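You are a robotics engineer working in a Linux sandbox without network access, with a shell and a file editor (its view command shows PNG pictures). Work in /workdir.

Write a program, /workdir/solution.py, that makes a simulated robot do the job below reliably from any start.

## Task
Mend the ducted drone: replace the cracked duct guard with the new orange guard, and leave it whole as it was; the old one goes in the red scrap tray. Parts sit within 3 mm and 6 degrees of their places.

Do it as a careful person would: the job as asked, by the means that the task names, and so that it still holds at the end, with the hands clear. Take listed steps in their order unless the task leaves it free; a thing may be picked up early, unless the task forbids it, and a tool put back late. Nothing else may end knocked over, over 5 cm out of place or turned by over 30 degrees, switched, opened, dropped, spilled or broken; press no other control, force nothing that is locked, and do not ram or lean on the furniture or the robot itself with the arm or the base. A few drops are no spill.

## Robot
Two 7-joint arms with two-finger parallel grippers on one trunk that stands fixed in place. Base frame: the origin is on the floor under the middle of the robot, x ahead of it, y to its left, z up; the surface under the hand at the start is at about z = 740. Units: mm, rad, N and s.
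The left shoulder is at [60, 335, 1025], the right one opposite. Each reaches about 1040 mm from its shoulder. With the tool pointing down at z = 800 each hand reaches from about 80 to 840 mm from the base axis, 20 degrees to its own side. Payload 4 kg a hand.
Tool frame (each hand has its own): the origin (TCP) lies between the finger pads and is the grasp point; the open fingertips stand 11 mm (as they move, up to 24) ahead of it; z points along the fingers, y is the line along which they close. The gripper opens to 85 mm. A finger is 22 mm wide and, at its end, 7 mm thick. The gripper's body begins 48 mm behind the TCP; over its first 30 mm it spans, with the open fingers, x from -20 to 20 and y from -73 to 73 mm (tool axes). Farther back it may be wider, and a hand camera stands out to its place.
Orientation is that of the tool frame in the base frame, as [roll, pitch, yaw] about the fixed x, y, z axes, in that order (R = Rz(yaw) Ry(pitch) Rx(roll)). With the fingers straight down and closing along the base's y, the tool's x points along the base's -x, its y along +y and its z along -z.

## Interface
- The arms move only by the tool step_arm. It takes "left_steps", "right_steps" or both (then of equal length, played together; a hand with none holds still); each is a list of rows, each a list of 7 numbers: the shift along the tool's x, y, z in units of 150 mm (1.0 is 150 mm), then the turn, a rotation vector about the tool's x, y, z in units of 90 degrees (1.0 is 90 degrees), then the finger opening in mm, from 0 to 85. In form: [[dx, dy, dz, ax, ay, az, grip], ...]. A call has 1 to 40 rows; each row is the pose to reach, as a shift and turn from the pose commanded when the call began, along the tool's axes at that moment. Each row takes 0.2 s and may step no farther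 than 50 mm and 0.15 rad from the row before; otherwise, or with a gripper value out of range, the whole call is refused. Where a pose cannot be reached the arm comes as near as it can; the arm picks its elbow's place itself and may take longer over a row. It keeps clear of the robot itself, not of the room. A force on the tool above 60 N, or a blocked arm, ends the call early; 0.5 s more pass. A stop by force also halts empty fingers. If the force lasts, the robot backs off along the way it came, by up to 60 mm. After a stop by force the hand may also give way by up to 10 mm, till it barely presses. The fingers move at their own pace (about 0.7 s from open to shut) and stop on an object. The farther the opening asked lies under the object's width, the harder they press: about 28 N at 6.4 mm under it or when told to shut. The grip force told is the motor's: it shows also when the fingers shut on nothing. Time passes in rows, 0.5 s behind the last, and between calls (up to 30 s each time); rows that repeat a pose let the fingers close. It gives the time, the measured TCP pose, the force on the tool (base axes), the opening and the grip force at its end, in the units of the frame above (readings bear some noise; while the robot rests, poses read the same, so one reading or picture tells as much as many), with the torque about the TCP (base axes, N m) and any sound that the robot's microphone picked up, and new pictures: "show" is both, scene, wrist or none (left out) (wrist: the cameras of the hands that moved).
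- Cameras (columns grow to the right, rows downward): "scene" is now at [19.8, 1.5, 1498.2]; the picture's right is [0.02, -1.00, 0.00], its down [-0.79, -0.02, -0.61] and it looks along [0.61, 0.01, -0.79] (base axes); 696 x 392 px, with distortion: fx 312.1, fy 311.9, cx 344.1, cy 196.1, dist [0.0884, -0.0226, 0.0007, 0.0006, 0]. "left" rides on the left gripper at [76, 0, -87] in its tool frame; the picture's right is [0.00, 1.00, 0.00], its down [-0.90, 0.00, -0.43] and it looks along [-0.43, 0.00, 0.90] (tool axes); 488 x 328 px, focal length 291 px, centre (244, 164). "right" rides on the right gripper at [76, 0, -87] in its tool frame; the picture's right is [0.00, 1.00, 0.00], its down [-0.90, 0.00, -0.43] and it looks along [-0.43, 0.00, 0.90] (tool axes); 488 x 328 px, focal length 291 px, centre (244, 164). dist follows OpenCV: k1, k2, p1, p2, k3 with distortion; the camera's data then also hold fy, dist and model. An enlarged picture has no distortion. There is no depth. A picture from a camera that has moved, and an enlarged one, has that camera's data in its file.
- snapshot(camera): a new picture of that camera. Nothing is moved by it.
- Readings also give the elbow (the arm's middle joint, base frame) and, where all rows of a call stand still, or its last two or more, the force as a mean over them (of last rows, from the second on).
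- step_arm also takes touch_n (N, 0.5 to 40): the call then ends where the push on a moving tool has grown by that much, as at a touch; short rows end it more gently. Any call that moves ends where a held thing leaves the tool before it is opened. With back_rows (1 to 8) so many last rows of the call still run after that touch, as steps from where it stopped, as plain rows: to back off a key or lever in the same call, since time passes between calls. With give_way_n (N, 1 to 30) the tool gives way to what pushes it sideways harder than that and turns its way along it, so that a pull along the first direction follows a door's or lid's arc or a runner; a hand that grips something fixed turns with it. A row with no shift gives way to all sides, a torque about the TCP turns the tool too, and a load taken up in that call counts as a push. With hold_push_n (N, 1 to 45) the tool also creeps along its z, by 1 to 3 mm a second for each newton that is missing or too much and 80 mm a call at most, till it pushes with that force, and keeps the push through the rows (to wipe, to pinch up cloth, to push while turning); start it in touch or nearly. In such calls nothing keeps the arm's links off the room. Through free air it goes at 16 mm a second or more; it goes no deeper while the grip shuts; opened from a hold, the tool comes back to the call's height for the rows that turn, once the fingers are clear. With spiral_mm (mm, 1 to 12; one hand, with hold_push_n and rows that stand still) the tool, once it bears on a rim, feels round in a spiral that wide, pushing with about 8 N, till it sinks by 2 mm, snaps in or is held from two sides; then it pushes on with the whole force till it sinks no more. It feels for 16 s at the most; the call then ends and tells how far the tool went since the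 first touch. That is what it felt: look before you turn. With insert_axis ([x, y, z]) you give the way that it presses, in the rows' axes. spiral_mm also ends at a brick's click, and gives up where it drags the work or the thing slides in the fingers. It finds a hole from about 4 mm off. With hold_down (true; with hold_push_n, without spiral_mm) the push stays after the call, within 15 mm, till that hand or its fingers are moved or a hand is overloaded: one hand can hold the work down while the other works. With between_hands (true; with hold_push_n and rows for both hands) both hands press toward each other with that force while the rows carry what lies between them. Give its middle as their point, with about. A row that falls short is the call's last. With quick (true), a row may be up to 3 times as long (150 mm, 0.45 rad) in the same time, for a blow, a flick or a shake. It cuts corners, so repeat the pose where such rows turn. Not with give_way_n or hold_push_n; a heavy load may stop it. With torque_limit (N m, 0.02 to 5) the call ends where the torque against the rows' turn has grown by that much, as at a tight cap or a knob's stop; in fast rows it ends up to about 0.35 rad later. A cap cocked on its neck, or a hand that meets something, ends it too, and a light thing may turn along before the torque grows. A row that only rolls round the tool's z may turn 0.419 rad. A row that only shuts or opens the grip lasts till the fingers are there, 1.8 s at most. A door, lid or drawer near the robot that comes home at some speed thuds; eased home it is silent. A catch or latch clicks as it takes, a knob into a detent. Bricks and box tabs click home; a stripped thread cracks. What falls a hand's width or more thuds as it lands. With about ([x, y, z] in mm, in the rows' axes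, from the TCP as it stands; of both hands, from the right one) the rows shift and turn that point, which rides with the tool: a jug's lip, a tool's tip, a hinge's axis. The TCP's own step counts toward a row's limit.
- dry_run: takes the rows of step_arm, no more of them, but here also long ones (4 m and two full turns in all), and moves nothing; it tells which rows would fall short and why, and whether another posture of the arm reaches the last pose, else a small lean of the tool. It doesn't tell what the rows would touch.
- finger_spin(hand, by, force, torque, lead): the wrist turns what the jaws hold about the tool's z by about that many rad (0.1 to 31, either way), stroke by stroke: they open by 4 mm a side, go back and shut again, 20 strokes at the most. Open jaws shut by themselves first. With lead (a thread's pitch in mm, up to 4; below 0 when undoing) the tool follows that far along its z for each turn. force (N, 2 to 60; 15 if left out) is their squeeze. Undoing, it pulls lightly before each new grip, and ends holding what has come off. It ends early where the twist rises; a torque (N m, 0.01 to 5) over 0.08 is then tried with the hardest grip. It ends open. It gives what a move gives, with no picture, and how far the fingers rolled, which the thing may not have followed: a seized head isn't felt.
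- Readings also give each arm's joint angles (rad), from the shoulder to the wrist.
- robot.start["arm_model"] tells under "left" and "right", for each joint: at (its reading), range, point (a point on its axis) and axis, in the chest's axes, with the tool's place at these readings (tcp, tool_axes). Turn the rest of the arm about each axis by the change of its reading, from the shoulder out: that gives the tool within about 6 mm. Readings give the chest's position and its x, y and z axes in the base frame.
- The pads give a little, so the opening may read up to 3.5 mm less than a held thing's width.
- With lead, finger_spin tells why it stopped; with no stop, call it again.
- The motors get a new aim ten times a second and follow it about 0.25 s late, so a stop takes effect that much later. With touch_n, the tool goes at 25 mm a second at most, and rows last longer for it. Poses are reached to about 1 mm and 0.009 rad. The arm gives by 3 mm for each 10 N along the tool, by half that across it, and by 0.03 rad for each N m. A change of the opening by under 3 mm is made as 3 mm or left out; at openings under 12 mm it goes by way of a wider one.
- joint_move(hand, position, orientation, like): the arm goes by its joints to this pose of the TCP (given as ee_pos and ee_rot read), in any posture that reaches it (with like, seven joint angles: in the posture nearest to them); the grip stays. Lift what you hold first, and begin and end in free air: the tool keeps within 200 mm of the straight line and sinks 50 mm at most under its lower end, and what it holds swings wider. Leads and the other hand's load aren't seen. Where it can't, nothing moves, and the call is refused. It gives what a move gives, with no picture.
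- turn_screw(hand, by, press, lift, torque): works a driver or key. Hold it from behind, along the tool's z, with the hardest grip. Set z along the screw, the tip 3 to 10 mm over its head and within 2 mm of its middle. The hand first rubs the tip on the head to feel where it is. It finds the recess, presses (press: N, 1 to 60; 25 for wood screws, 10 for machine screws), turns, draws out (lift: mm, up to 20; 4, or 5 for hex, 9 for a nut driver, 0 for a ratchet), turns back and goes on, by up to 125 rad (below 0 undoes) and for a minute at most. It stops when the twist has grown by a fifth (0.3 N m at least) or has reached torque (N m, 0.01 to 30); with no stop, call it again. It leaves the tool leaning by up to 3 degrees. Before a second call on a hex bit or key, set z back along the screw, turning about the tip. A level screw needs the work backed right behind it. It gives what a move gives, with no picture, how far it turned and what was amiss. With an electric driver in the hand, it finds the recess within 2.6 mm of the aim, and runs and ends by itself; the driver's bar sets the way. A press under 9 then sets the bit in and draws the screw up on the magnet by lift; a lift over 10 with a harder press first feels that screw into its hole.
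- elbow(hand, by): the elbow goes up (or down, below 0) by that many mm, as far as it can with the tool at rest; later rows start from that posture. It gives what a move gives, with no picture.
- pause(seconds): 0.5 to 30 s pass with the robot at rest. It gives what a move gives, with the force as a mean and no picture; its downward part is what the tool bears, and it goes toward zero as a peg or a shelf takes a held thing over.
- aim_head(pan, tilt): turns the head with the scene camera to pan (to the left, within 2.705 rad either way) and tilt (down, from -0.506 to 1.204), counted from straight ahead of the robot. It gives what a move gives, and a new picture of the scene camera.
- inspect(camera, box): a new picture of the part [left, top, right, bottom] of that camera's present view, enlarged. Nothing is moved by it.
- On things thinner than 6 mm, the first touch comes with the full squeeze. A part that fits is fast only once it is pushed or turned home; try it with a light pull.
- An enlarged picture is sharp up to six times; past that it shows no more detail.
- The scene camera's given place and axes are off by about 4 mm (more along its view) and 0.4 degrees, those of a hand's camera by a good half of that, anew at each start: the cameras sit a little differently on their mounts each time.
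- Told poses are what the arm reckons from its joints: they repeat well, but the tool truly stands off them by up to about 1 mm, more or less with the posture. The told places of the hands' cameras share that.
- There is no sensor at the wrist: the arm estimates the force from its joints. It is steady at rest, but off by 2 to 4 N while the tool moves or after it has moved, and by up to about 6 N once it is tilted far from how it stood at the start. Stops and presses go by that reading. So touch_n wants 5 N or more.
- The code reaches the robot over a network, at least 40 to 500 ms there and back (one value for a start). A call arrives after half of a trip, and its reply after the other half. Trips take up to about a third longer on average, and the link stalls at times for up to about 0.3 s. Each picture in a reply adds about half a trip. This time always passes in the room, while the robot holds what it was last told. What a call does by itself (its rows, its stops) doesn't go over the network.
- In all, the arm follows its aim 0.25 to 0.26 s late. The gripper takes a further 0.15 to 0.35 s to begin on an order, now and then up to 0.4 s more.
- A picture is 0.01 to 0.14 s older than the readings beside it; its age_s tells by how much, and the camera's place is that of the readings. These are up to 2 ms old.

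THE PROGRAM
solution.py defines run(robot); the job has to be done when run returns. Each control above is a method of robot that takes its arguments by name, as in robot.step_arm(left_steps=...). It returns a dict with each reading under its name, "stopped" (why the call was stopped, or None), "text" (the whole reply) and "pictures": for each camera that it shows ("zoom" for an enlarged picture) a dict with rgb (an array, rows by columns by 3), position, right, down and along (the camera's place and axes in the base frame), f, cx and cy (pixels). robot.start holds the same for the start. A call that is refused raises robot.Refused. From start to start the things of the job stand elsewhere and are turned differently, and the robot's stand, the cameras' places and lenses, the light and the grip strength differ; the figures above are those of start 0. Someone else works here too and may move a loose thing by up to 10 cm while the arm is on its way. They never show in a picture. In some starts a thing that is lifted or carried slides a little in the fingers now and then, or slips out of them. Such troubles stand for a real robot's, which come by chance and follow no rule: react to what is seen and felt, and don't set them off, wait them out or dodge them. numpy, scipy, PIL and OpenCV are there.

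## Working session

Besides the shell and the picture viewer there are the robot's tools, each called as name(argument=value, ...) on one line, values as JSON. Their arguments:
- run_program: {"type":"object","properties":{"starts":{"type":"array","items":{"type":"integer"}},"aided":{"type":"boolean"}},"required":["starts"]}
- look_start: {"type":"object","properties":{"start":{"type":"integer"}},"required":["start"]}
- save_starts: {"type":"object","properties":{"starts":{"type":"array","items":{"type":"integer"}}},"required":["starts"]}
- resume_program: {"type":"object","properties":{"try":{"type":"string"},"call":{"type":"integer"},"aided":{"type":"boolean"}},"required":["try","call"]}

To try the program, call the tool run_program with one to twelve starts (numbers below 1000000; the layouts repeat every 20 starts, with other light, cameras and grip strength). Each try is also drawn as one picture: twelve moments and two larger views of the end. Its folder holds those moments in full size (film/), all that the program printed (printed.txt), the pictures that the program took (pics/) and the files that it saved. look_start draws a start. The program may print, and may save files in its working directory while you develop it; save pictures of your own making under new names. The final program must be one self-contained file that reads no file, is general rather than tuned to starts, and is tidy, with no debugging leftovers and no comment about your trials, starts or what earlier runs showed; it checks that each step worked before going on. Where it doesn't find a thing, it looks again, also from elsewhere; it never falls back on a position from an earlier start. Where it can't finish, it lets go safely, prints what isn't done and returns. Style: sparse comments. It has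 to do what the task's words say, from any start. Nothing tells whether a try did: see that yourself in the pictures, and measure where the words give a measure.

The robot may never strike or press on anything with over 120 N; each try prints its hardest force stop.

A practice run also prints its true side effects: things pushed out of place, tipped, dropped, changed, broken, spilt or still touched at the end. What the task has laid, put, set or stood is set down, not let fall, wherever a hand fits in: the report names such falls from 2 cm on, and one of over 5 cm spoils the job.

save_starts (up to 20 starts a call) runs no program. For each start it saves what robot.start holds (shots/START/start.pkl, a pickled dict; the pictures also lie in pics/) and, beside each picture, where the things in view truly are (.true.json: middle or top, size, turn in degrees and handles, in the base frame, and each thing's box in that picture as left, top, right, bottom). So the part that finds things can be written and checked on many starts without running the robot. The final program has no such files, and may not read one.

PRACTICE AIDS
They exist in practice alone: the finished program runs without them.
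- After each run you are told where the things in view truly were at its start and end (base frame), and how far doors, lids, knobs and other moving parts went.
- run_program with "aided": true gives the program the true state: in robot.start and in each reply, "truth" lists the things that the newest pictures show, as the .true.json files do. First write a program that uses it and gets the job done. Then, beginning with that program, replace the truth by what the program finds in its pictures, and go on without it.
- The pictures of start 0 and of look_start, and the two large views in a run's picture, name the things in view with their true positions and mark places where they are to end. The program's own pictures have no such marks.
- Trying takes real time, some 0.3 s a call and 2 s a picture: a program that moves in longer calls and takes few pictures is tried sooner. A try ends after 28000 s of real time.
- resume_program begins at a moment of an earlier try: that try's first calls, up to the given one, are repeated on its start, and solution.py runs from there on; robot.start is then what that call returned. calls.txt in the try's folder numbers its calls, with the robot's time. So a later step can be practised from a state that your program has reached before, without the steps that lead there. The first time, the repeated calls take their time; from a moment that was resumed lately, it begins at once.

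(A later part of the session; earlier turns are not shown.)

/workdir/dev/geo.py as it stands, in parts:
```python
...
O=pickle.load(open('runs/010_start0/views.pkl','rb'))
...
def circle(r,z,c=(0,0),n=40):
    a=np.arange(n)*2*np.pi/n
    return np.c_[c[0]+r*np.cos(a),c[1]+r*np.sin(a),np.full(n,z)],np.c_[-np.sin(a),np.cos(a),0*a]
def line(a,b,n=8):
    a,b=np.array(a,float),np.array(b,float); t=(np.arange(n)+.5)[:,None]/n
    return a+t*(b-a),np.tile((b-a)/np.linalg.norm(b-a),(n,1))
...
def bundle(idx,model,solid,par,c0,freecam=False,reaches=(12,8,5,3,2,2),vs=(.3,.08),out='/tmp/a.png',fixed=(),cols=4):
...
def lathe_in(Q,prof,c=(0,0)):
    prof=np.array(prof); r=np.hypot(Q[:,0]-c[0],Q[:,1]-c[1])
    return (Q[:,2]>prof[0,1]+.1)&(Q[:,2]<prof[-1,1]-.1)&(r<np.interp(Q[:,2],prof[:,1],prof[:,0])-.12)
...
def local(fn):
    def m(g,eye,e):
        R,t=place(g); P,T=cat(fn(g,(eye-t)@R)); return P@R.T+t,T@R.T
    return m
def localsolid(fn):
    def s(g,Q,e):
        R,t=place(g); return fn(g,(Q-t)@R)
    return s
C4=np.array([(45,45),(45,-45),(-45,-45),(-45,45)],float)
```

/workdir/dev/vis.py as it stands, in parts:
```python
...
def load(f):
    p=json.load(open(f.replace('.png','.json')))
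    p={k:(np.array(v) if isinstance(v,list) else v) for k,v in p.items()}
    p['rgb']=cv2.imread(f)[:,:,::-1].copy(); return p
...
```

View /tmp/a.png

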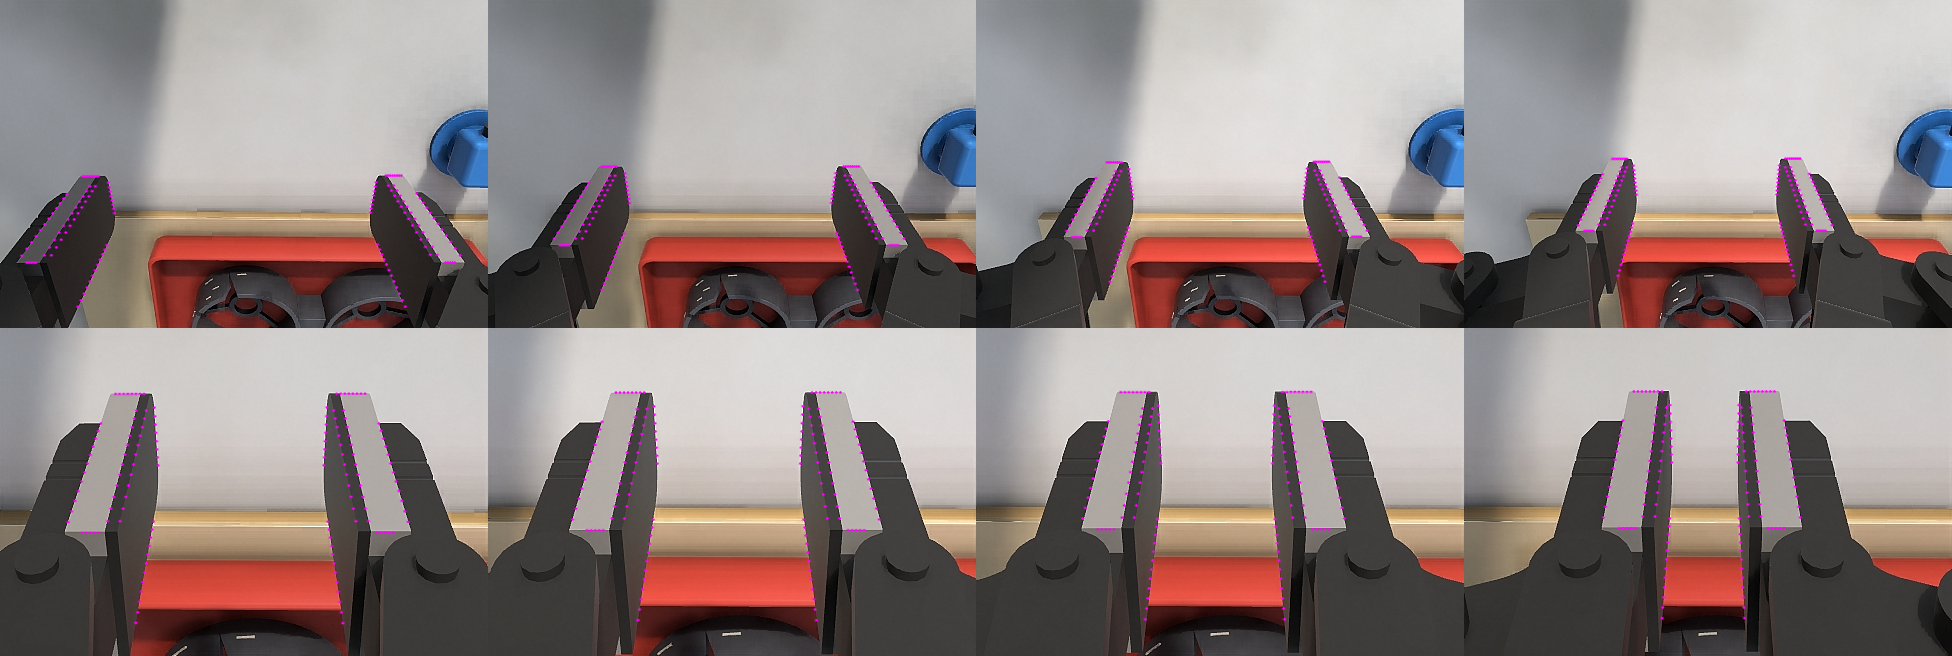

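```bash
cd /workdir; cat > /tmp/t6.py <<'E'
import sys; sys.path.insert(0,'dev')
from geo import *
c0=np.array([-2.799,1.309,1.65,.128,-.076,.188])
def sq(h,z,m=15):
    V=[(1,1),(1,-1),(-1,-1),(-1,1),(1,1)]; L=[]
    for a,b in zip(V,V[1:]):
        a,b=np.array(a)*h,np.array(b)*h; d=(b-a)/2/h*m
        L.append(line([*(a+d),z],[*(b-d),z],25))
    return L
def fr(g,eye): return sq(g['o'],g['h'])+sq(g['i'],g['h'])
def so(g,Q): return np.zeros(len(Q),bool)
par=dict(x=574.5,y=-260.3,z=748,yaw=0,o=108,i=104,h=22)
g,c=bundle(range(44,48),local(fr),localsolid(so),par,c0,fixed=('z',),reaches=(5,4,3,2),out='/tmp/a0.png')
def fr(g,eye):
    L=sq(g['a'],g['pz'],8)
    for c in C4:
        u=c/np.linalg.norm(c); v=np.array([-u[1],u[0]])
        L+=[circle(13,0,c,24),circle(13,g['b'],c,24)]
        for s in (1,-1):
            for z in (0,g['b']): L.append(line([*(u*28+s*v*g['w']),z],[*(u*50+s*v*g['w']),z],10))
    return L
def so(g,Q):
    s=lathe_in(Q,[(15,0),(15,20)]); A=np.abs(Q[:,:2]); z=(Q[:,2]<-.1)&(Q[:,2]>g['b']+.1)
    for c in C4: s|=lathe_in(Q,[(13,g['b']),(13,0),(8,0.01),(8,14)],c)
    return s|(z&(np.abs(A[:,0]-A[:,1])<(g['w']-.1)*1.414)&(A[:,0]<45))
par=dict(x=570.06,y=-10.4,z=781,yaw=-.07,a=55,pz=-25,b=-4,w=4.5)
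g,c=bundle(range(8),local(fr),localsolid(so),par,c0,fixed=('z','x','y','yaw'),reaches=(14,10,8,5,4,3,2),out='/tmp/a2.png')
st=pickle.load(open('shots/3/start.pkl','rb'))
print(st.keys()); print({k:(v if k!='rgb' else v.shape) for k,v in st['pictures']['left'].items()}); print({k:(v if k!='rgb' else v.shape) for k,v in st['pictures']['scene'].items()})
print({k:(v if k!='rgb' else v.shape) for k,v in O[20]['pic'].items()})
import json,glob
print(open(glob.glob('shots/3/**/*scene.true.json',recursive=True)[0]).read()[:3000])
E
python /tmp/t6.py;  python -c "
import cv2,numpy as np
cv2.imwrite('/tmp/a.png',np.vstack([cv2.imread('/tmp/a0.png')[:656],cv2.imread('/tmp/a2.png')[:656]]))"
```

```text
{'x': 575.44, 'y': -260.73, 'z': 748.0, 'yaw': -0.05, 'o': 107.71, 'i': 106.3, 'h': 21.01}
cam [-2.799  1.309  1.65   0.128 -0.076  0.188] dv rms [0.03 0.03 0.32 0.02 0.05 0.01] med res 0.6817905784333619
{'x': 570.06, 'y': -10.4, 'z': 781.0, 'yaw': -0.07, 'a': 56.43, 'pz': -19.17, 'b': -0.66, 'w': 4.57}
cam [-2.799  1.309  1.65   0.128 -0.076  0.188] dv rms [1.44 0.32 0.31 0.08 0.29 0.02] med res 0.24642136575756896
dict_keys(['stopped', 'text', 'time', 'left_ee_pos', 'left_ee_rot', 'left_wrist_force', 'left_torque', 'left_opening', 'left_gripper_force', 'left_joint angles', 'left_elbow', 'right_ee_pos', 'right_ee_rot', 'right_wrist_force', 'right_torque', 'right_opening', 'right_gripper_force', 'right_joint angles', 'right_elbow', 'chest position', 'chest axes', 'head pan, tilt', 'pictures', 'arm_model'])
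{'position': array([ 379.9,  296.5, 1126.7]), 'right': array([-0.0023,  1.    ,  0.0011]), 'down': array([0.903 , 0.0016, 0.4296]), 'along': array([ 0.4296,  0.002 , -0.903 ]), 'f': 291.3, 'cx': 244.0, 'cy': 164.0, 'age_s': 0.106, 'rgb': (328, 488, 3)}
{'position': array([  15.7,   10.1, 1494. ]), 'right': array([ 0.1397, -0.9902,  0.    ]), 'down': array([-0.8143, -0.1149, -0.5689]), 'along': array([ 0.5634,  0.0795, -0.8224]), 'f': 275.6, 'cx': 344.1, 'cy': 196.1, 'fy': 275.4, 'dist': array([ 0.0884, -0.0226,  0.0007,  0.0006,  0.    ]), 'model': 'radial', 'age_s': 0.108, 'rgb': (392, 696, 3)}
{'position': array([355.5, 103.6, 925.5]), 'right': array([ 0.7071,  0.7071, -0.0053]), 'down': array([ 0.6394, -0.6363,  0.4317]), 'along': array([ 0.3018, -0.3086, -0.902 ]), 'f': 1165.3, 'cx': 240.0, 'cy': 296.0, 'age_s': 0.046, 'rgb': (328, 488, 3)}
{"time_s": 0.0, "things": [{"name": "orange guard", "centre": [465.0, 342.0, 760.0], "size": [164.0, 164.0, 24.0], "yaw": -153.0, "tilt": 0, "foot_top_z": [748.0, 772.0], "box": [232, 174, 291, 228]}, {"name": "green propeller", "centre": [615.0, 38.0, 803.0], "size": [49.0, 56.0, 16.0], "yaw": -90.0, "tilt": 0, "foot_top_z": [795.0, 811.0], "box": [353, 160, 370, 172]}, {"name": "white propeller", "centre": [615.0, 128.0, 803.0], "size": [49.0, 56.0, 16.0], "yaw": -90.0, "tilt": 0, "foot_top_z": [795.0, 811.0], "box": [326, 156, 343, 169]}, {"name": "green propeller", "centre": [525.0, 128.0, 803.0], "size": [49.0, 56.0, 16.0], "yaw": -90.0, "tilt": 0, "foot_top_z": [795.0, 811.0], "box": [322, 177, 339, 191]}, {"name": "white propeller", "centre": [525.0, 38.0, 803.0], "size": [49.0, 56.0, 16.0], "yaw": -90.0, "tilt": 0, "foot_top_z": [795.0, 811.0], "box": [350, 181, 367, 195]}, {"name": "blue camera canopy", "centre": [570.0,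 90.0, 815.0], "size": [46.0, 46.0, 28.0], "yaw": -90.0, "tilt": 0, "foot_top_z": [801.0, 829.0], "box": [337, 166, 352, 181]}, {"name": "cracked duct guard", "centre": [570.0, 90.0, 793.0], "size": [164.0, 164.0, 24.0], "yaw": -90.0, "tilt": 0, "foot_top_z": [781.0, 805.0], "box": [316, 153, 371, 201]}, {"name": "red scrap tray", "top": [575.0, -160.0, 752.0], "size": [206.0, 206.0], "yaw": -90.0}, {"name": "red scrap tray", "centre": [575.0, -160.0, 759.0], "size": [216.0, 216.0, 22.0], "yaw": -90.0, "tilt": 0, "foot_top_z": [748.0, 770.0], "box": [385, 160, 459, 224]}, {"name": "ducted drone", "centre": [570.0, 90.0, 778.0], "size": [116.0, 116.0, 60.0], "yaw": -90.0, "tilt": 0, "foot_top_z": [748.0, 808.0], "box": [325, 164, 364, 199]}, {"name": "beige repair board", "centre": [605.0, 90.0, 744.0], "size": [840.0, 300.0, 8.0], "yaw": -90.0, "tilt": 0, "foot_top_z": [740.0, 748.0], "box": [209, 133, 480, 232]}]}
```

View /tmp/a.png

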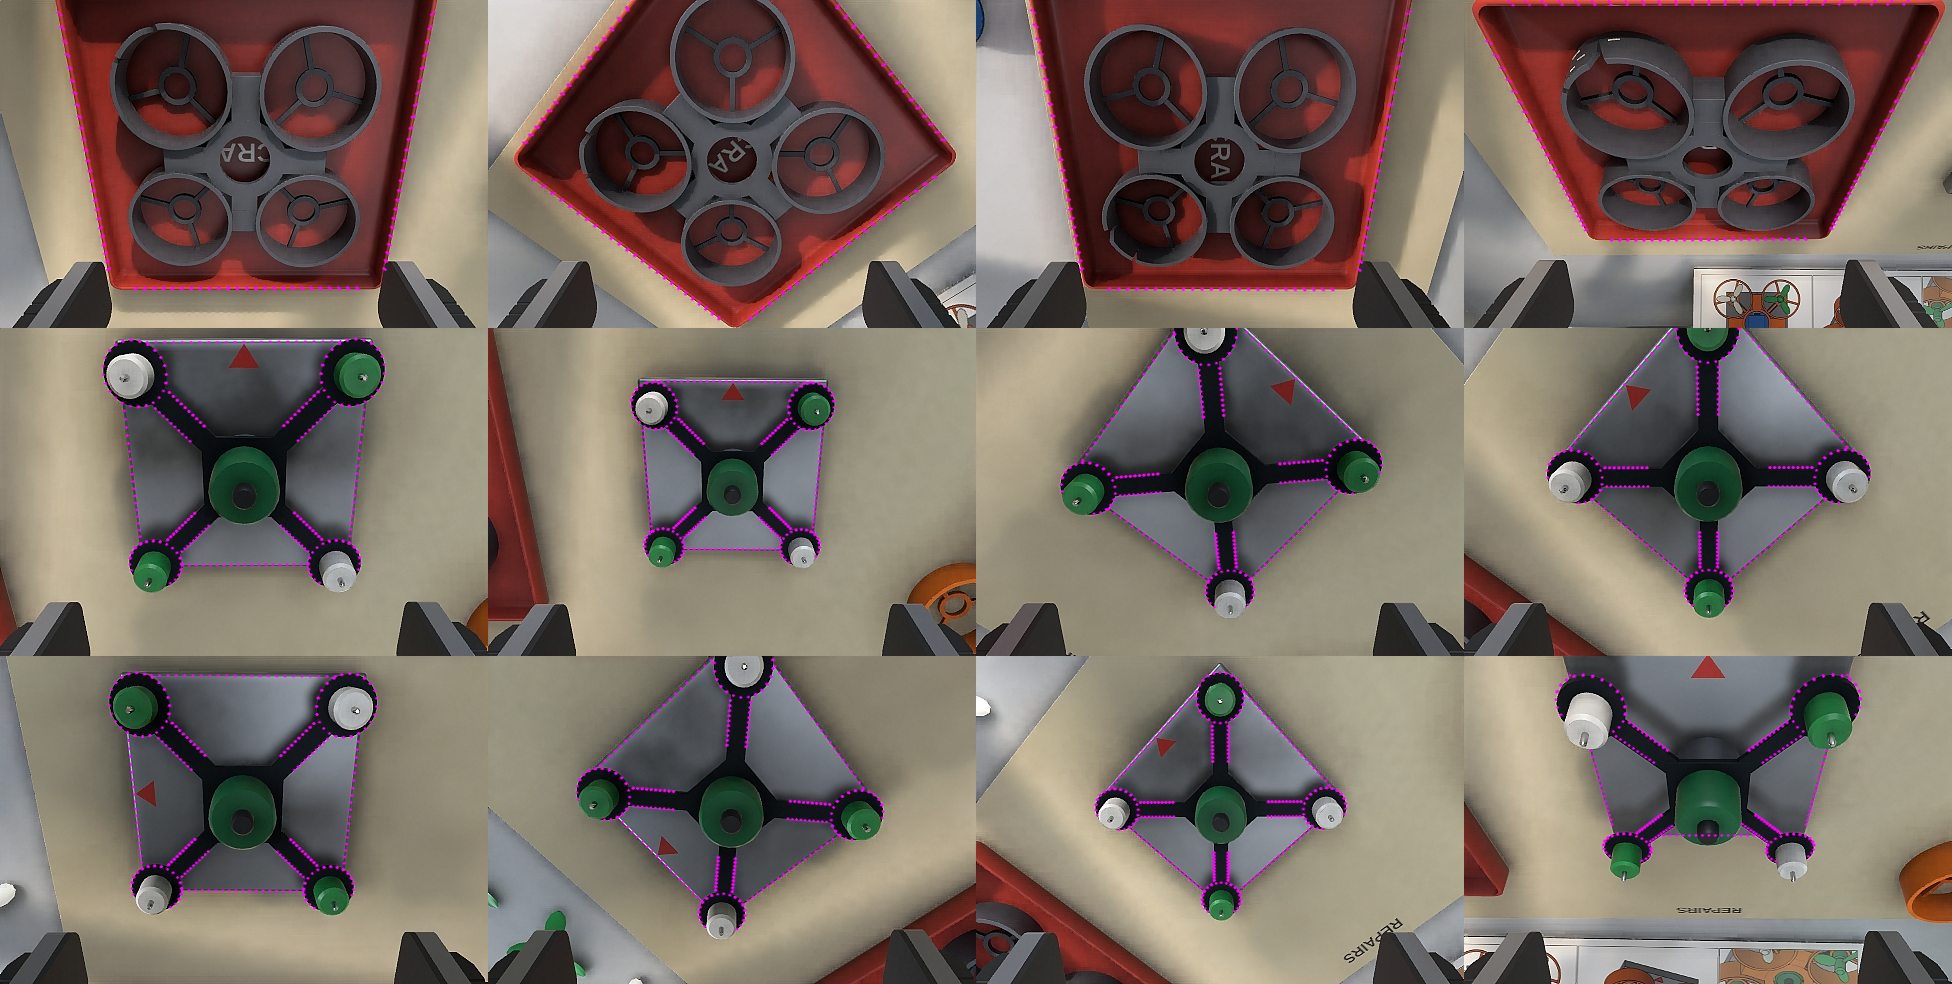

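```bash
mkdir -p /workdir/dev/src; cd /workdir/dev/src; cat > a_vision.py <<'E'
"""Mend the ducted drone: swap its cracked duct guard for the new orange one.

Every thing is found by fitting the edges of its shape to the pictures.
Units are mm, N and degrees; poses are 4x4 matrices in the base frame.
"""
import itertools

import cv2
import numpy as np
from numpy.linalg import inv, norm
from scipy.spatial.transform import Rotation

TABLE_Z = 740.0
BOARD_Z = 748.0
FRAME_Z = 781.0
TRAY_FLOOR = 4.0
DUCTS = [(-45, -45), (-45, 45), (45, -45), (45, 45)]
COLOURS = {
    "orange": (0.60, 0.31, 0.09),
    "red": (0.66, 0.18, 0.16),
    "green": (0.19, 0.55, 0.26),
    "blue": (0.14, 0.33, 0.53),
    "plain": (0.33, 0.33, 0.34),
}


# ---------------------------------------------------------------- poses

def poses(rows):
    """Poses from rows of x, y, z, roll, pitch, yaw."""
    rows = np.atleast_2d(np.asarray(rows, float))
    result = np.tile(np.eye(4), (len(rows), 1, 1))
    result[:, :3, :3] = Rotation.from_euler("xyz", rows[:, 3:], degrees=True).as_matrix()
    result[:, :3, 3] = rows[:, :3]
    return result


def pose(x=0, y=0, z=0, roll=0, pitch=0, yaw=0):
    return poses([x, y, z, roll, pitch, yaw])[0]


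def apply(at, points):
    return np.asarray(points, float) @ at[:3, :3].T + at[:3, 3]


def raised(at, height):
    return pose(z=height) @ at


def yaw_of(at):
    return np.degrees(np.arctan2(at[1, 0], at[0, 0]))


def tilt_of(at):
    return np.degrees(np.arccos(np.clip(at[2, 2], -1, 1)))


def level(at):
    return pose(*at[:3, 3], yaw=yaw_of(at))


def gap(a, b):
    return norm(a[:3, 3] - b[:3, 3])


def twist(a, b):
    return Rotation.from_matrix(a[:3, :3].T @ b[:3, :3]).as_rotvec()


def wrap(angle, period):
    return (angle + period / 2) % period - period / 2


# ---------------------------------------------------------------- shapes

def sampled(corners):
    """Points about 1 mm apart along a polyline, each followed by its direction."""
    corners = np.asarray(corners, float)
    rows = []
    for a, b in zip(corners, corners[1:]):
        count = max(1, round(norm(b - a)))
        rows += [[*(a + (b - a) * (k + 0.5) / count), *((b - a) / norm(b - a))] for k in range(count)]
    return np.array(rows)


class Shape:
    """The creases and round sides of a thing, and the solids that may hide them."""

    def __init__(self, colour=None, period=360):
        self.colour, self.period = colour, period
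        self.creases = np.zeros((0, 6))
        self.skin = np.zeros((0, 3))
        self.rods, self.tubes, self.boxes = [], [], []

    @property
    def radius(self):
        return norm(self.creases[:, :2], axis=1).max()

    def path(self, corners, at=np.eye(4)):
        self.creases = np.vstack([self.creases, sampled(apply(at, corners))])

    def ring(self, radius, z, at=np.eye(4)):
        angles = np.linspace(0, 2 * np.pi, round(2 * np.pi * radius) + 1)
        self.path(np.c_[radius * np.cos(angles), radius * np.sin(angles), np.full(len(angles), z)], at)

    def tube(self, inner, outer, low, high, at=np.eye(4)):
        self.tubes.append((inv(at), inner, outer, low, high))

    def rod(self, radius, low, high, at=np.eye(4), bore=0):
        self.rods.append((at, radius, low, high))
        self.tube(bore, radius, low, high, at)

    def box(self, low, high, at=np.eye(4)):
        self.boxes.append((inv(at), np.array(low, float), np.array(high, float)))

    def lathe(self, profile, at=np.eye(4), bore=0):
        for radius, z in profile + ([(bore, profile[0][1]), (bore, profile[-1][1])] if bore else []):
            self.ring(radius, z, at)
        for (r0, z0), (r1, z1) in zip(profile, profile[1:]):
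            if r0 == r1:
                self.rod(r0, z0, z1, at, bore)
            elif z1 > z0:
                self.tube(bore, min(r0, r1), z0, z1, at)

    def paint(self, points, at=np.eye(4)):
        self.skin = np.vstack([self.skin, apply(at, points)])

    def edges(self, eye):
        rows = [self.creases]
        for at, radius, low, high in self.rods:
            x, y, _ = apply(inv(at), eye)
            if np.hypot(x, y) > radius:
                for angle in np.arctan2(y, x) + np.array([1, -1]) * np.arccos(radius / np.hypot(x, y)):
                    side = radius * np.cos(angle), radius * np.sin(angle)
                    rows.append(sampled(apply(at, [(*side, low), (*side, high)])))
        return np.vstack(rows)

    def hides(self, points, eye, slack=0.15):
        """Which of the points the eye cannot see."""
        hidden = np.zeros(len(points), bool)
        for to_local, inner, outer, low, high in self.tubes:
            start = apply(to_local, points)
            ray = apply(to_local, eye) - start + 1e-9
            enter, leave = np.sort((np.array([[low + slack], [high - slack]]) - start[:, 2]) / ray[:, 2], axis=0)
            enter, leave = np.maximum(enter, 0), np.minimum(leave, 1)
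            start, ray = start[:, :2], ray[:, :2]
            closest = np.clip(-(start * ray).sum(1) / (ray * ray).sum(1), enter, leave)
            first, nearest, last = (norm(start + ray * t[:, None], axis=1) for t in (enter, closest, leave))
            hidden |= (enter < leave) & (nearest < outer - slack) & (np.maximum(first, last) > inner + slack)
        for to_local, low, high in self.boxes:
            start = apply(to_local, points)
            ray = apply(to_local, eye) - start + 1e-9
            enter, leave = np.sort([(low + slack - start) / ray, (high - slack - start) / ray], axis=0)
            hidden |= np.maximum(enter.max(1), 0) < np.minimum(leave.min(1), 1)
        return hidden


def frame_shape():
    shape = Shape(period=90)
    shape.lathe([(15, 0), (15, 18), (13.5, 20.1), (5, 20.1), (5, 26), (4, 27)])
    for x, y in DUCTS:
        at = pose(x, y, yaw=np.degrees(np.arctan2(-y, -x)))
        shape.lathe([(8, 0), (8, 12.5), (6.6, 14)], at)
        shape.rod(1.2, 14, 19.5, at)
        shape.ring(13, 0, at)
        for side in (4.5, -4.5):
            shape.path([(14, side, 0), (36, side, 0)], at)
    return shape


def guard_shape(colour):
    shape = Shape(colour, period=90)
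    shape.ring(16.4, 20)
    shape.tube(16.4, 30, 17.5, 20)
    for x, y in DUCTS:
        at = pose(x, y, yaw=np.degrees(np.arctan2(-y, -x)))
        shape.lathe([(36.9, 0), (36.9, 24)], at, bore=33.9)
        shape.lathe([(12, 0), (12, 4)], at, bore=8.6)
        for spoke in (at, at @ pose(yaw=120), at @ pose(yaw=240)):
            shape.box((12, -1.6, 0), (34, 1.6, 3.6), spoke)
            shape.paint([(35.4, 0, 24), (-35.4, 0, 24)], spoke)
            for side in (1.6, -1.6):
                shape.path([(13, side, 3.6), (33, side, 3.6)], spoke)
    for web in poses([(0, 0, 0, 0, 0, yaw) for yaw in range(0, 360, 90)]):
        shape.box((20, -10, 17.5), (54, 10, 20), web)
        shape.paint([(x, 0, 20) for x in range(22, 52, 5)], web)
    return shape


def propeller_shape(colour):
    shape = Shape(colour, period=120)
    shape.lathe([(6, 0), (6, 14), (4, 16)])
    pitch = 1 if colour == "green" else -1
    stations = [(5, 3.08, 1.88), (11.8, 5.5, 2.84), (21.6, 6.08, 2.3), (28.3, 4.45, 1.3), (31.7, 1.47, 0.35)]
    outline = [(r, side * width, 3 + side * pitch * rise)
               for side in (1, -1) for r, width, rise in stations[::side]]
    for blade in (pose(), pose(yaw=120), pose(yaw=240)):
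        shape.path(outline, blade)
        shape.tube(0, 6, -0.3, 0.3, blade @ pose(17, 0, 3, roll=23 * pitch) @ np.diag([2.3, 1, 1, 1]))
        shape.paint([(r, side, 4.5) for r in (13, 18, 23) for side in (-1.5, 1.5)], blade)
    return shape


def canopy_shape():
    """Its lens looks along -x."""
    shape = Shape("blue")
    shape.lathe([(23, 0), (23, 2.7)])
    shape.lathe([(6, 15), (6, 20.8)], pose(z=19, pitch=-90))
    for at, (a, b, length) in ((pose(z=18), (11, 11, 6)),
                               (pose(z=18, roll=90), (11, 6, 11)),
                               (pose(z=18, pitch=90), (6, 11, 11))):
        shape.box((-a, -b, -length - 4), (a, b, length + 4), at)
        for x, y in itertools.product((a, -a), (b, -b)):
            shape.rod(4, -length, length, at @ pose(x, y))
    shape.paint([(x, y, 28) for x in (-8, 0, 8) for y in (-8, 0, 8)])
    return shape


def tray_shape():
    shape = Shape("red", period=90)
    for side in poses([(0, 0, 0, 0, 0, yaw) for yaw in range(0, 360, 90)]):
        shape.box((103, -106, 0), (107.7, 106, 21.3), side)
        shape.path([(107.7, -98, 21.3), (107.7, 98, 21.3)], side)
        shape.paint([(94, y, 5) for y in range(-90, 91, 30)], side)
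    return shape


def fingertip(opening):
    """How far the fingertips stand ahead of the TCP."""
    return np.interp(opening, (12, 26, 50, 60, 70, 85), (24.2, 23.7, 20.7, 18.6, 15.9, 10.5))


def gripper_shape(opening):
    """In the tool frame; the creases are those of the pads' faces toward the camera."""
    shape = Shape()
    tip, face = fingertip(opening), opening / 2 + 0.1
    for side in (np.eye(4), np.diag([1.0, -1, 1, 1])):
        shape.path([(11, face + 6.6, tip - 10), (11, face + 6.6, tip - 35)], side)
        shape.path([(11, face + 1.6, tip - 6), (11, face + 1.6, tip - 35)], side)
        shape.path([(11, face + 0.7, tip - 2.2), (11, face + 6.1, tip - 2.2)], side)
        shape.path([(11, face + 2.1, tip - 36.2), (11, face + 5.1, tip - 36.2)], side)
        shape.box((-11, face, tip - 38), (11, face + 6.6, tip - 1), side)
        shape.box((-9, face + 5, tip - 45), (9, face + 15, tip - 8), side)
        shape.box((-15, face + 1, tip - 90), (15, 75, tip - 37), side)
    return shape


class Body:
    def __init__(self, name, shape, at):
        self.name, self.shape, self.pose = name, shape, at

    def turn_near(self, yaw):
        """Takes, of the poses that look alike, the one whose yaw is nearest to this."""
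        now = yaw_of(self.pose)
        self.pose = self.pose @ pose(yaw=yaw + wrap(now - yaw, self.shape.period) - now)


# ---------------------------------------------------------------- pictures

def camera_of(picture):
    camera = pose(*picture["position"])
    axes = np.array([picture[key] for key in ("right", "down", "along")]).T
    camera[:3, :3] = Rotation.from_matrix(axes).as_matrix()
    return camera


def lookup(image, uv, method=cv2.INTER_LINEAR):
    return cv2.remap(image, np.asarray(uv, np.float32), None, method)


class View:
    def __init__(self, picture, mount=np.eye(4)):
        camera = camera_of(picture) @ mount
        self.eye, self.to_camera = camera[:3, 3], inv(camera)
        self.focal = picture["f"]
        self.centre = np.array([picture["cx"], picture["cy"]]) - 0.5
        self.rgb = cv2.GaussianBlur(picture["rgb"].astype(np.float32), (0, 0), 1.0)
        tone = (self.rgb + 8) ** 0.6
        gx, gy = cv2.Scharr(tone, -1, 1, 0) / 32, cv2.Scharr(tone, -1, 0, 1) / 32
        xx, xy, yy = (gx * gx).sum(2), (gx * gy).sum(2), (gy * gy).sum(2)
        # Edge direction as a doubled angle, so that it ignores which side is the brighter.
        self.slopes = np.dstack([xx - yy, 2 * xy, xx + yy])
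        self.grain = max(0.12 ** 2, 6 * np.percentile(xx + yy, 30))
        self.directions = self.slopes[..., :2] / (self.slopes[..., 2:] + 2 * self.grain)

    def scale(self, point):
        return self.focal / apply(self.to_camera, point)[2]

    def project(self, points):
        local = apply(self.to_camera, points)
        return local[..., :2] / np.maximum(local[..., 2:], 1) * self.focal + self.centre

    def covers(self, points):
        uv = self.project(points)
        return ((uv > 3) & (uv < np.array(self.rgb.shape[1::-1]) - 4)).all(-1)

    def sees(self, points, placed):
        seen = self.covers(points)
        for shape, at in placed:
            back = inv(at)
            seen[seen] = ~shape.hides(apply(back, points[seen]), apply(back, self.eye))
        return seen

    def outline(self, group, others, most):
        """The visible edge points of the placed shapes and their directions."""
        rows = []
        for shape, at in group:
            edges = shape.edges(apply(inv(at), self.eye))
            rows.append(np.c_[apply(at, edges[:, :3]), edges[:, 3:] @ at[:3, :3].T])
        rows = np.vstack(rows)
        rows = rows[self.covers(rows[:, :3])]
        rows = rows[::len(rows) // (2 * most) + 1]
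        rows = rows[self.sees(rows[:, :3], group + others)]
        return rows[:, :3], rows[:, 3:]

    def scores(self, points, directions, moves, blur):
        """How well the edges run along those of the picture after each move."""
        field = cv2.GaussianBlur(self.directions, (0, 0), max(blur, 0.5))
        points = np.c_[points, np.ones(len(points))].T.astype(np.float32)
        directions = directions.T.astype(np.float32)
        result = []
        for k in range(0, len(moves), 1000):
            seen = (self.to_camera @ moves[k:k + 1000]).astype(np.float32)
            x, y, z = (seen[:, axis] @ points for axis in range(3))
            dx, dy, dz = (seen[:, axis, :3] @ directions for axis in range(3))
            x, y = x / z, y / z
            dx, dy = dx - x * dz, dy - y * dz
            found = lookup(field, np.dstack([x * self.focal + self.centre[0], y * self.focal + self.centre[1]]))
            along = (found[..., 0] * (dy * dy - dx * dx) - found[..., 1] * 2 * dx * dy) / (dx * dx + dy * dy + 1e-9)
            result.append(along.mean(1))
        return np.concatenate(result)

    def snap(self, points, directions, reach):
        """For each point: the edge's normal in the picture, the way to the nearest such edge, its weight."""
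        uv = self.project(points)
        along = self.project(points + 0.1 * directions) - uv
        normals = along[:, ::-1] * (-1, 1) / (norm(along, axis=1)[:, None] + 1e-9)
        steps = np.arange(-np.ceil(reach) - 1, np.ceil(reach) + 1.1, 0.5)
        found = lookup(self.slopes, uv[:, None] + steps[:, None] * normals[:, None], cv2.INTER_CUBIC)
        nx, ny = normals.T[:, :, None]
        across = found[..., 0] * (nx * nx - ny * ny) + found[..., 1] * 2 * nx * ny
        power = np.sqrt(np.maximum(across + found[..., 2], 0) / 2)
        left, middle, right = power[:, :-2], power[:, 1:-1], power[:, 2:]
        weight = np.where((middle > left) & (middle >= right) & (across > 0.6 * found[..., 2])[:, 1:-1],
                          middle ** 2 / (middle ** 2 + self.grain), 0)
        best = (weight * middle ** 0.25 * np.exp(-(steps[1:-1] / reach) ** 2)).argmax(1)
        left, middle, right, weight = (a[np.arange(len(best)), best] for a in (left, middle, right, weight))
        offsets = steps[best + 1] + 0.25 * (left - right) / np.minimum(left - 2 * middle + right, -1e-9)
        return normals, np.where(weight > 0, offsets, 0), weight

    def colour_share(self, shape, at, others):
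        points = apply(at, shape.skin)
        points = points[self.sees(points, [(shape, at)] + others)]
        if len(points) < 3:
            return 1.0
        rgb = lookup(self.rgb, self.project(points)[None])[0] + 1
        apart = norm(rgb[:, None] / rgb.sum(1)[:, None, None] - np.array(list(COLOURS.values())), axis=2)
        return np.mean(apart.argmin(1) == list(COLOURS).index(shape.colour))


class Match:
    """A rigid move of some bodies, given in the axes of a pivot, that lays their edges on the pictures'."""

    def __init__(self, views, bodies, others, pivot):
        self.views, self.bodies, self.pivot = views, bodies, pivot
        self.others = [(body.shape, body.pose) for body in others if body not in bodies]
        self.scale = views[0].scale(pivot[:3, 3])
        self.step, self.quality = np.zeros(6), 0.0

    def moves(self, steps):
        return self.pivot @ poses(steps) @ inv(self.pivot)

    def placed(self, step):
        move = self.moves(step)[0]
        return [(body.shape, move @ body.pose) for body in self.bodies]

    def search(self, span, sigma, guesses=1):
        """Tries all steps within span, then refines the best ones against a prior of spread sigma."""
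        for step in self.scan(np.array(span, float), guesses):
            step, quality = self.refine(step, np.array(sigma, float))
            if quality > self.quality:
                self.step, self.quality = step, quality
        return self

    def scan(self, span, guesses):
        view = self.views[0]
        points, directions = view.outline(self.placed(np.zeros(6)), self.others if guesses == 1 else [], 160)
        if len(points) < 12:
            return []
        lever = np.sqrt(np.mean(norm(points - self.pivot[:3, 3], axis=1) ** 2))
        unit = np.repeat([1, np.degrees(1 / lever)], 3)
        finest = max(0.5, 1.2 / self.scale)
        cell = finest
        while np.prod(2 * np.ceil(span / unit / cell) + 1) > 20000 * guesses:
            cell *= 1.1

        def ranked(middle, counts, cell):
            axes = [np.arange(-n, n + 1) for n in counts]
            steps = middle + np.stack(np.meshgrid(*axes), -1).reshape(-1, 6) * unit * cell
            return steps[np.argsort(-view.scores(points, directions, self.moves(steps), 0.45 * cell * self.scale))]

        rest, found = ranked(np.zeros(6), np.ceil(span / unit / cell), cell), []
        while len(rest) and len(found) < guesses:
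            step, size = rest[0], cell
            rest = rest[np.abs((rest - step) / unit).max(1) > 3.5 * cell]
            while size > finest:
                size /= 2
                step = ranked(step, 2 * (span > 0), size)[0]
            found.append(step)
        return found

    def refine(self, step, sigma):
        for reach in (1.5, 1.0, 0.7, 0.5):
            group, slopes, errors, weights = self.placed(step), [], [], []
            nudges = self.moves(step + 0.01 * np.eye(6)) @ inv(self.moves(step)[0])
            for view in self.views:
                points, directions = view.outline(group, self.others, 500)
                if len(points) < 12:
                    return step, 0.0
                scale = view.scale(points.mean(0))
                normals, offsets, weight = view.snap(points, directions, max(reach * scale, 1.2 + reach))
                shifts = np.array([view.project(apply(nudge, points)) for nudge in nudges]) - view.project(points)
                noise = np.hypot(0.4, 0.1 * scale)
                slopes.append((shifts * normals).sum(2).T / 0.01 / noise)
                errors.append(offsets / noise)
                weights.append(weight)
            slopes, errors, weights = np.vstack(slopes), np.concatenate(errors), np.concatenate(weights)
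            change = np.zeros(6)
            for _ in range(6):
                trust = weights / (1 + ((errors - slopes @ change) / (1 + 2 * reach)) ** 2) ** 2
                # Neighbouring points share their errors, so each counts for less than one.
                weighted = 0.2 * slopes.T * trust
                change = np.linalg.solve(weighted @ slopes + np.diag(sigma ** -2), weighted @ errors - step / sigma ** 2)
            step = step + change
        quality = np.mean(weights * (np.abs(errors - slopes @ change) < 1.8))
        shares = [self.views[0].colour_share(shape, at, self.others + group) for shape, at in group if shape.colour]
        return step, quality if min(shares, default=1) > 0.4 else 0.0

    def accept(self, least):
        if self.quality < least:
            return False
        for body, (_, at) in zip(self.bodies, self.placed(self.step)):
            body.pose = at
        return True
E
cat > /tmp/t7.py <<'E'
import sys,time; sys.path.insert(0,'dev/src')
from a_vision import *
import pickle
O=pickle.load(open('runs/010_start0/views.pkl','rb'))
def overlay(m):
    out=[]
    for v in m.views:
        im=np.clip(v.rgb,0,255).astype(np.uint8).copy()
        P,D=v.outline(m.placed(m.step),m.others,500)
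        for u in v.project(P): cv2.circle(im,tuple(int(round(a*16)) for a in u),12,(255,0,255),-1,cv2.LINE_AA,4)
        out.append(im)
    return out
def hand(e):
    T=pose(*e['p']); T[:3,:3]=e['R']; return T
# calibration
ims=[]
for i in (50,53,54,55,57):
    e=O[i]; v=View(e['pic']); b=Body('g',gripper_shape(e['op']),hand(e))
    t=time.time(); m=Match([v],[b],[],hand(e)).search((6,6,6,0,0,0),(4,4,4,.01,.01,.01))
    print(i,np.round(m.step,2),round(m.quality,2),round(time.time()-t,2),np.sqrt(v.grain))
    if i==50: move=m.moves(m.step)[0]; cam=camera_of(e['pic']); mount=inv(cam)@inv(move)@cam
ims+=overlay(m)
def test(i,shape,at,span,sigma,g=1):
    e=O[i]; v=View(e['pic'],mount); b=Body('b',shape,at); t=time.time()
    m=Match([v],[b],[Body('g',gripper_shape(e['op']),hand(e))],at).search(span,sigma,g); m.accept(0)
    print(i,e['tag'],np.round(b.pose[:3,3],2),np.round([yaw_of(b.pose),tilt_of(b.pose)],2),round(m.quality,2),round(time.time()-t,2),round(float(np.sqrt(v.grain)),2)); m.step*=0
    return overlay(m)
S=(99,99,3,2,2,99)
for i in range(8): o=test(i,frame_shape(),pose(577,-4,781,yaw=3),(14,14,0,0,0,6),S)
ims+=o
for i in range(14,24): o=test(i,propeller_shape('green'),pose(403,62,740,yaw=-70),(8,8,0,0,0,30),S)
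ims+=o
for i in range(24,34): o=test(i,propeller_shape('plain'),pose(403,-92,740,yaw=-70),(8,8,0,0,0,30),S)
ims+=o
for i in range(34,44): o=test(i,canopy_shape(),pose(403,-172,740,yaw=10),(8,8,0,0,0,30),S)
ims+=o
for i in range(44,48): o=test(i,guard_shape('plain'),pose(565,-250,752,yaw=5),(14,14,0,0,0,8),S)
ims+=o
for i in range(44,47): o=test(i,tray_shape(),pose(565,-250,748,yaw=5),(14,14,0,0,0,8),S)
ims+=o
o=test(1,frame_shape(),pose(630,-50,781,yaw=20),(130,130,0,0,0,45),S,8); ims+=o
cv2.imwrite('/tmp/a.png',np.vstack([np.hstack(ims[k:k+4]) for k in (0,4)])[:,:,::-1])
E
cd /workdir; python /tmp/t7.py
```

```text
50 [ 2.69 -1.37 -1.45  0.   -0.   -0.  ] 0.96 0.07 0.12
53 [ 2.76 -1.37 -1.54 -0.   -0.   -0.  ] 0.96 0.07 0.12
54 [ 2.9  -1.39 -1.72 -0.   -0.   -0.  ] 0.98 0.06 0.12
55 [ 2.99 -1.26 -1.77 -0.   -0.   -0.  ] 0.98 0.06 0.12
57 [ 2.86 -1.29 -1.61 -0.   -0.   -0.  ] 0.98 0.06 0.12
0 frame [569.83  -9.85 780.69] [0.12 0.22] 0.83 0.16 0.16
1 frame [569.81  -9.53 780.89] [0.14 0.36] 0.79 0.15 0.15
2 frame [569.35 -10.08 780.89] [0.12 0.35] 0.78 0.17 0.13
3 frame [570.26  -9.55 781.26] [0.1  0.34] 0.76 0.19 0.16
4 frame [570.89  -9.99 780.79] [0.12 0.27] 0.82 0.18 0.17
5 frame [570.95 -10.7  781.03] [0.13 0.4 ] 0.74 0.17 0.17
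6 frame [570.58  -9.32 780.64] [0.14 0.32] 0.77 0.16 0.16
7 frame [569.47  -9.68 780.7 ] [0.2 0.1] 0.77 0.17 0.17
14 green [399.75  59.35 739.52] [-90.35   0.18] 0.97 0.14 0.12
15 green [399.53  59.5  739.5 ] [-90.32   0.2 ] 0.94 0.13 0.12
16 green [399.3   59.5  739.74] [-90.15   0.13] 0.93 0.13 0.12
17 green [399.15  59.5  739.34] [-90.16   0.1 ] 0.89 0.13 0.12
18 green [399.68  59.47 739.76] [-90.3    0.18] 0.94 0.12 0.12
19 green [399.13  59.22 739.2 ] [-9.026e+01  8.000e-02] 0.94 0.14 0.12
20 green [400.2   59.35 739.79] [-90.27   0.1 ] 0.95 0.15 0.12
21 green [400.65  59.02 739.54] [-90.3    0.21] 0.93 0.12 0.12
22 green [400.33  58.53 739.62] [-90.28   0.21] 0.98 0.13 0.12
23 green [399.95  59.55 739.79] [-90.27   0.1 ] 0.95 0.14 0.12
24 white [400.6  -90.19 739.83] [-90.09   0.18] 0.94 0.15 0.12
25 white [400.14 -90.17 739.86] [-90.05   0.15] 0.95 0.14 0.12
26 white [400.06 -89.91 739.7 ] [-89.93   0.21] 0.93 0.14 0.12
27 white [399.64 -90.22 739.6 ] [-9.e+01  4.e-02] 0.87 0.14 0.12
28 white [400.41 -90.1  740.01] [-90.02   0.23] 0.94 0.13 0.12
29 white [400.09 -90.57 739.76] [-9.005e+01  9.000e-02] 0.96 0.16 0.12
30 white [400.93 -90.3  739.97] [-90.06   0.11] 0.96 0.15 0.12
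31 white [401.13 -90.36 739.87] [-90.06   0.13] 0.97 0.16 0.12
32 white [401.38 -90.92 740.09] [-90.04   0.18] 0.96 0.13 0.12
33 white [400.86 -89.89 740.05] [-9.003e+01  3.000e-02] 0.92 0.16 0.12
34 canopy [ 401.16 -169.85  739.53] [-0.69  0.03] 0.79 0.12 0.12
35 canopy [ 401.11 -170.22  738.63] [-0.52  0.62] 0.87 0.12 0.12
36 canopy [ 400.64 -170.17  739.22] [-0.16  0.45] 0.95 0.12 0.13
37 canopy [ 401.   -170.13  738.95] [-0.21  0.41] 0.92 0.11 0.14
38 canopy [ 401.26 -169.81  738.75] [-0.54  0.65] 0.84 0.11 0.12
39 canopy [ 400.67 -170.38  738.73] [-0.55  0.23] 0.82 0.13 0.12
40 canopy [ 401.53 -170.22  738.98] [-0.31  0.39] 0.78 0.13 0.12
41 canopy [ 401.82 -170.97  739.09] [0.03 0.75] 0.83 0.12 0.12
42 canopy [ 401.84 -171.11  738.37] [-0.14  1.31] 0.83 0.12 0.12
43 canopy [ 401.4  -170.2   738.97] [0.13 0.15] 0.87 0.12 0.12
44 guard [ 574.34 -260.72  751.94] [-0.78  0.12] 0.81 0.19 0.28
45 guard [ 575.22 -260.84  751.55] [-0.76  0.2 ] 0.86 0.18 0.31
46 guard [ 575.44 -261.17  751.81] [-0.78  0.25] 0.86 0.2 0.25
47 guard [ 574.3  -260.89  751.47] [-0.71  0.09] 0.79 0.16 0.33
44 guard [ 575.04 -259.59  748.3 ] [0.07 0.19] 0.97 0.17 0.28
45 guard [ 576.91 -259.26  747.27] [-0.14  0.7 ] 0.93 0.18 0.31
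46 guard [ 576.68 -260.75  746.7 ] [-0.11  0.15] 0.96 0.15 0.25
1 frame [569.81  -9.53 780.9 ] [0.14 0.37] 0.79 1.5 0.15
```

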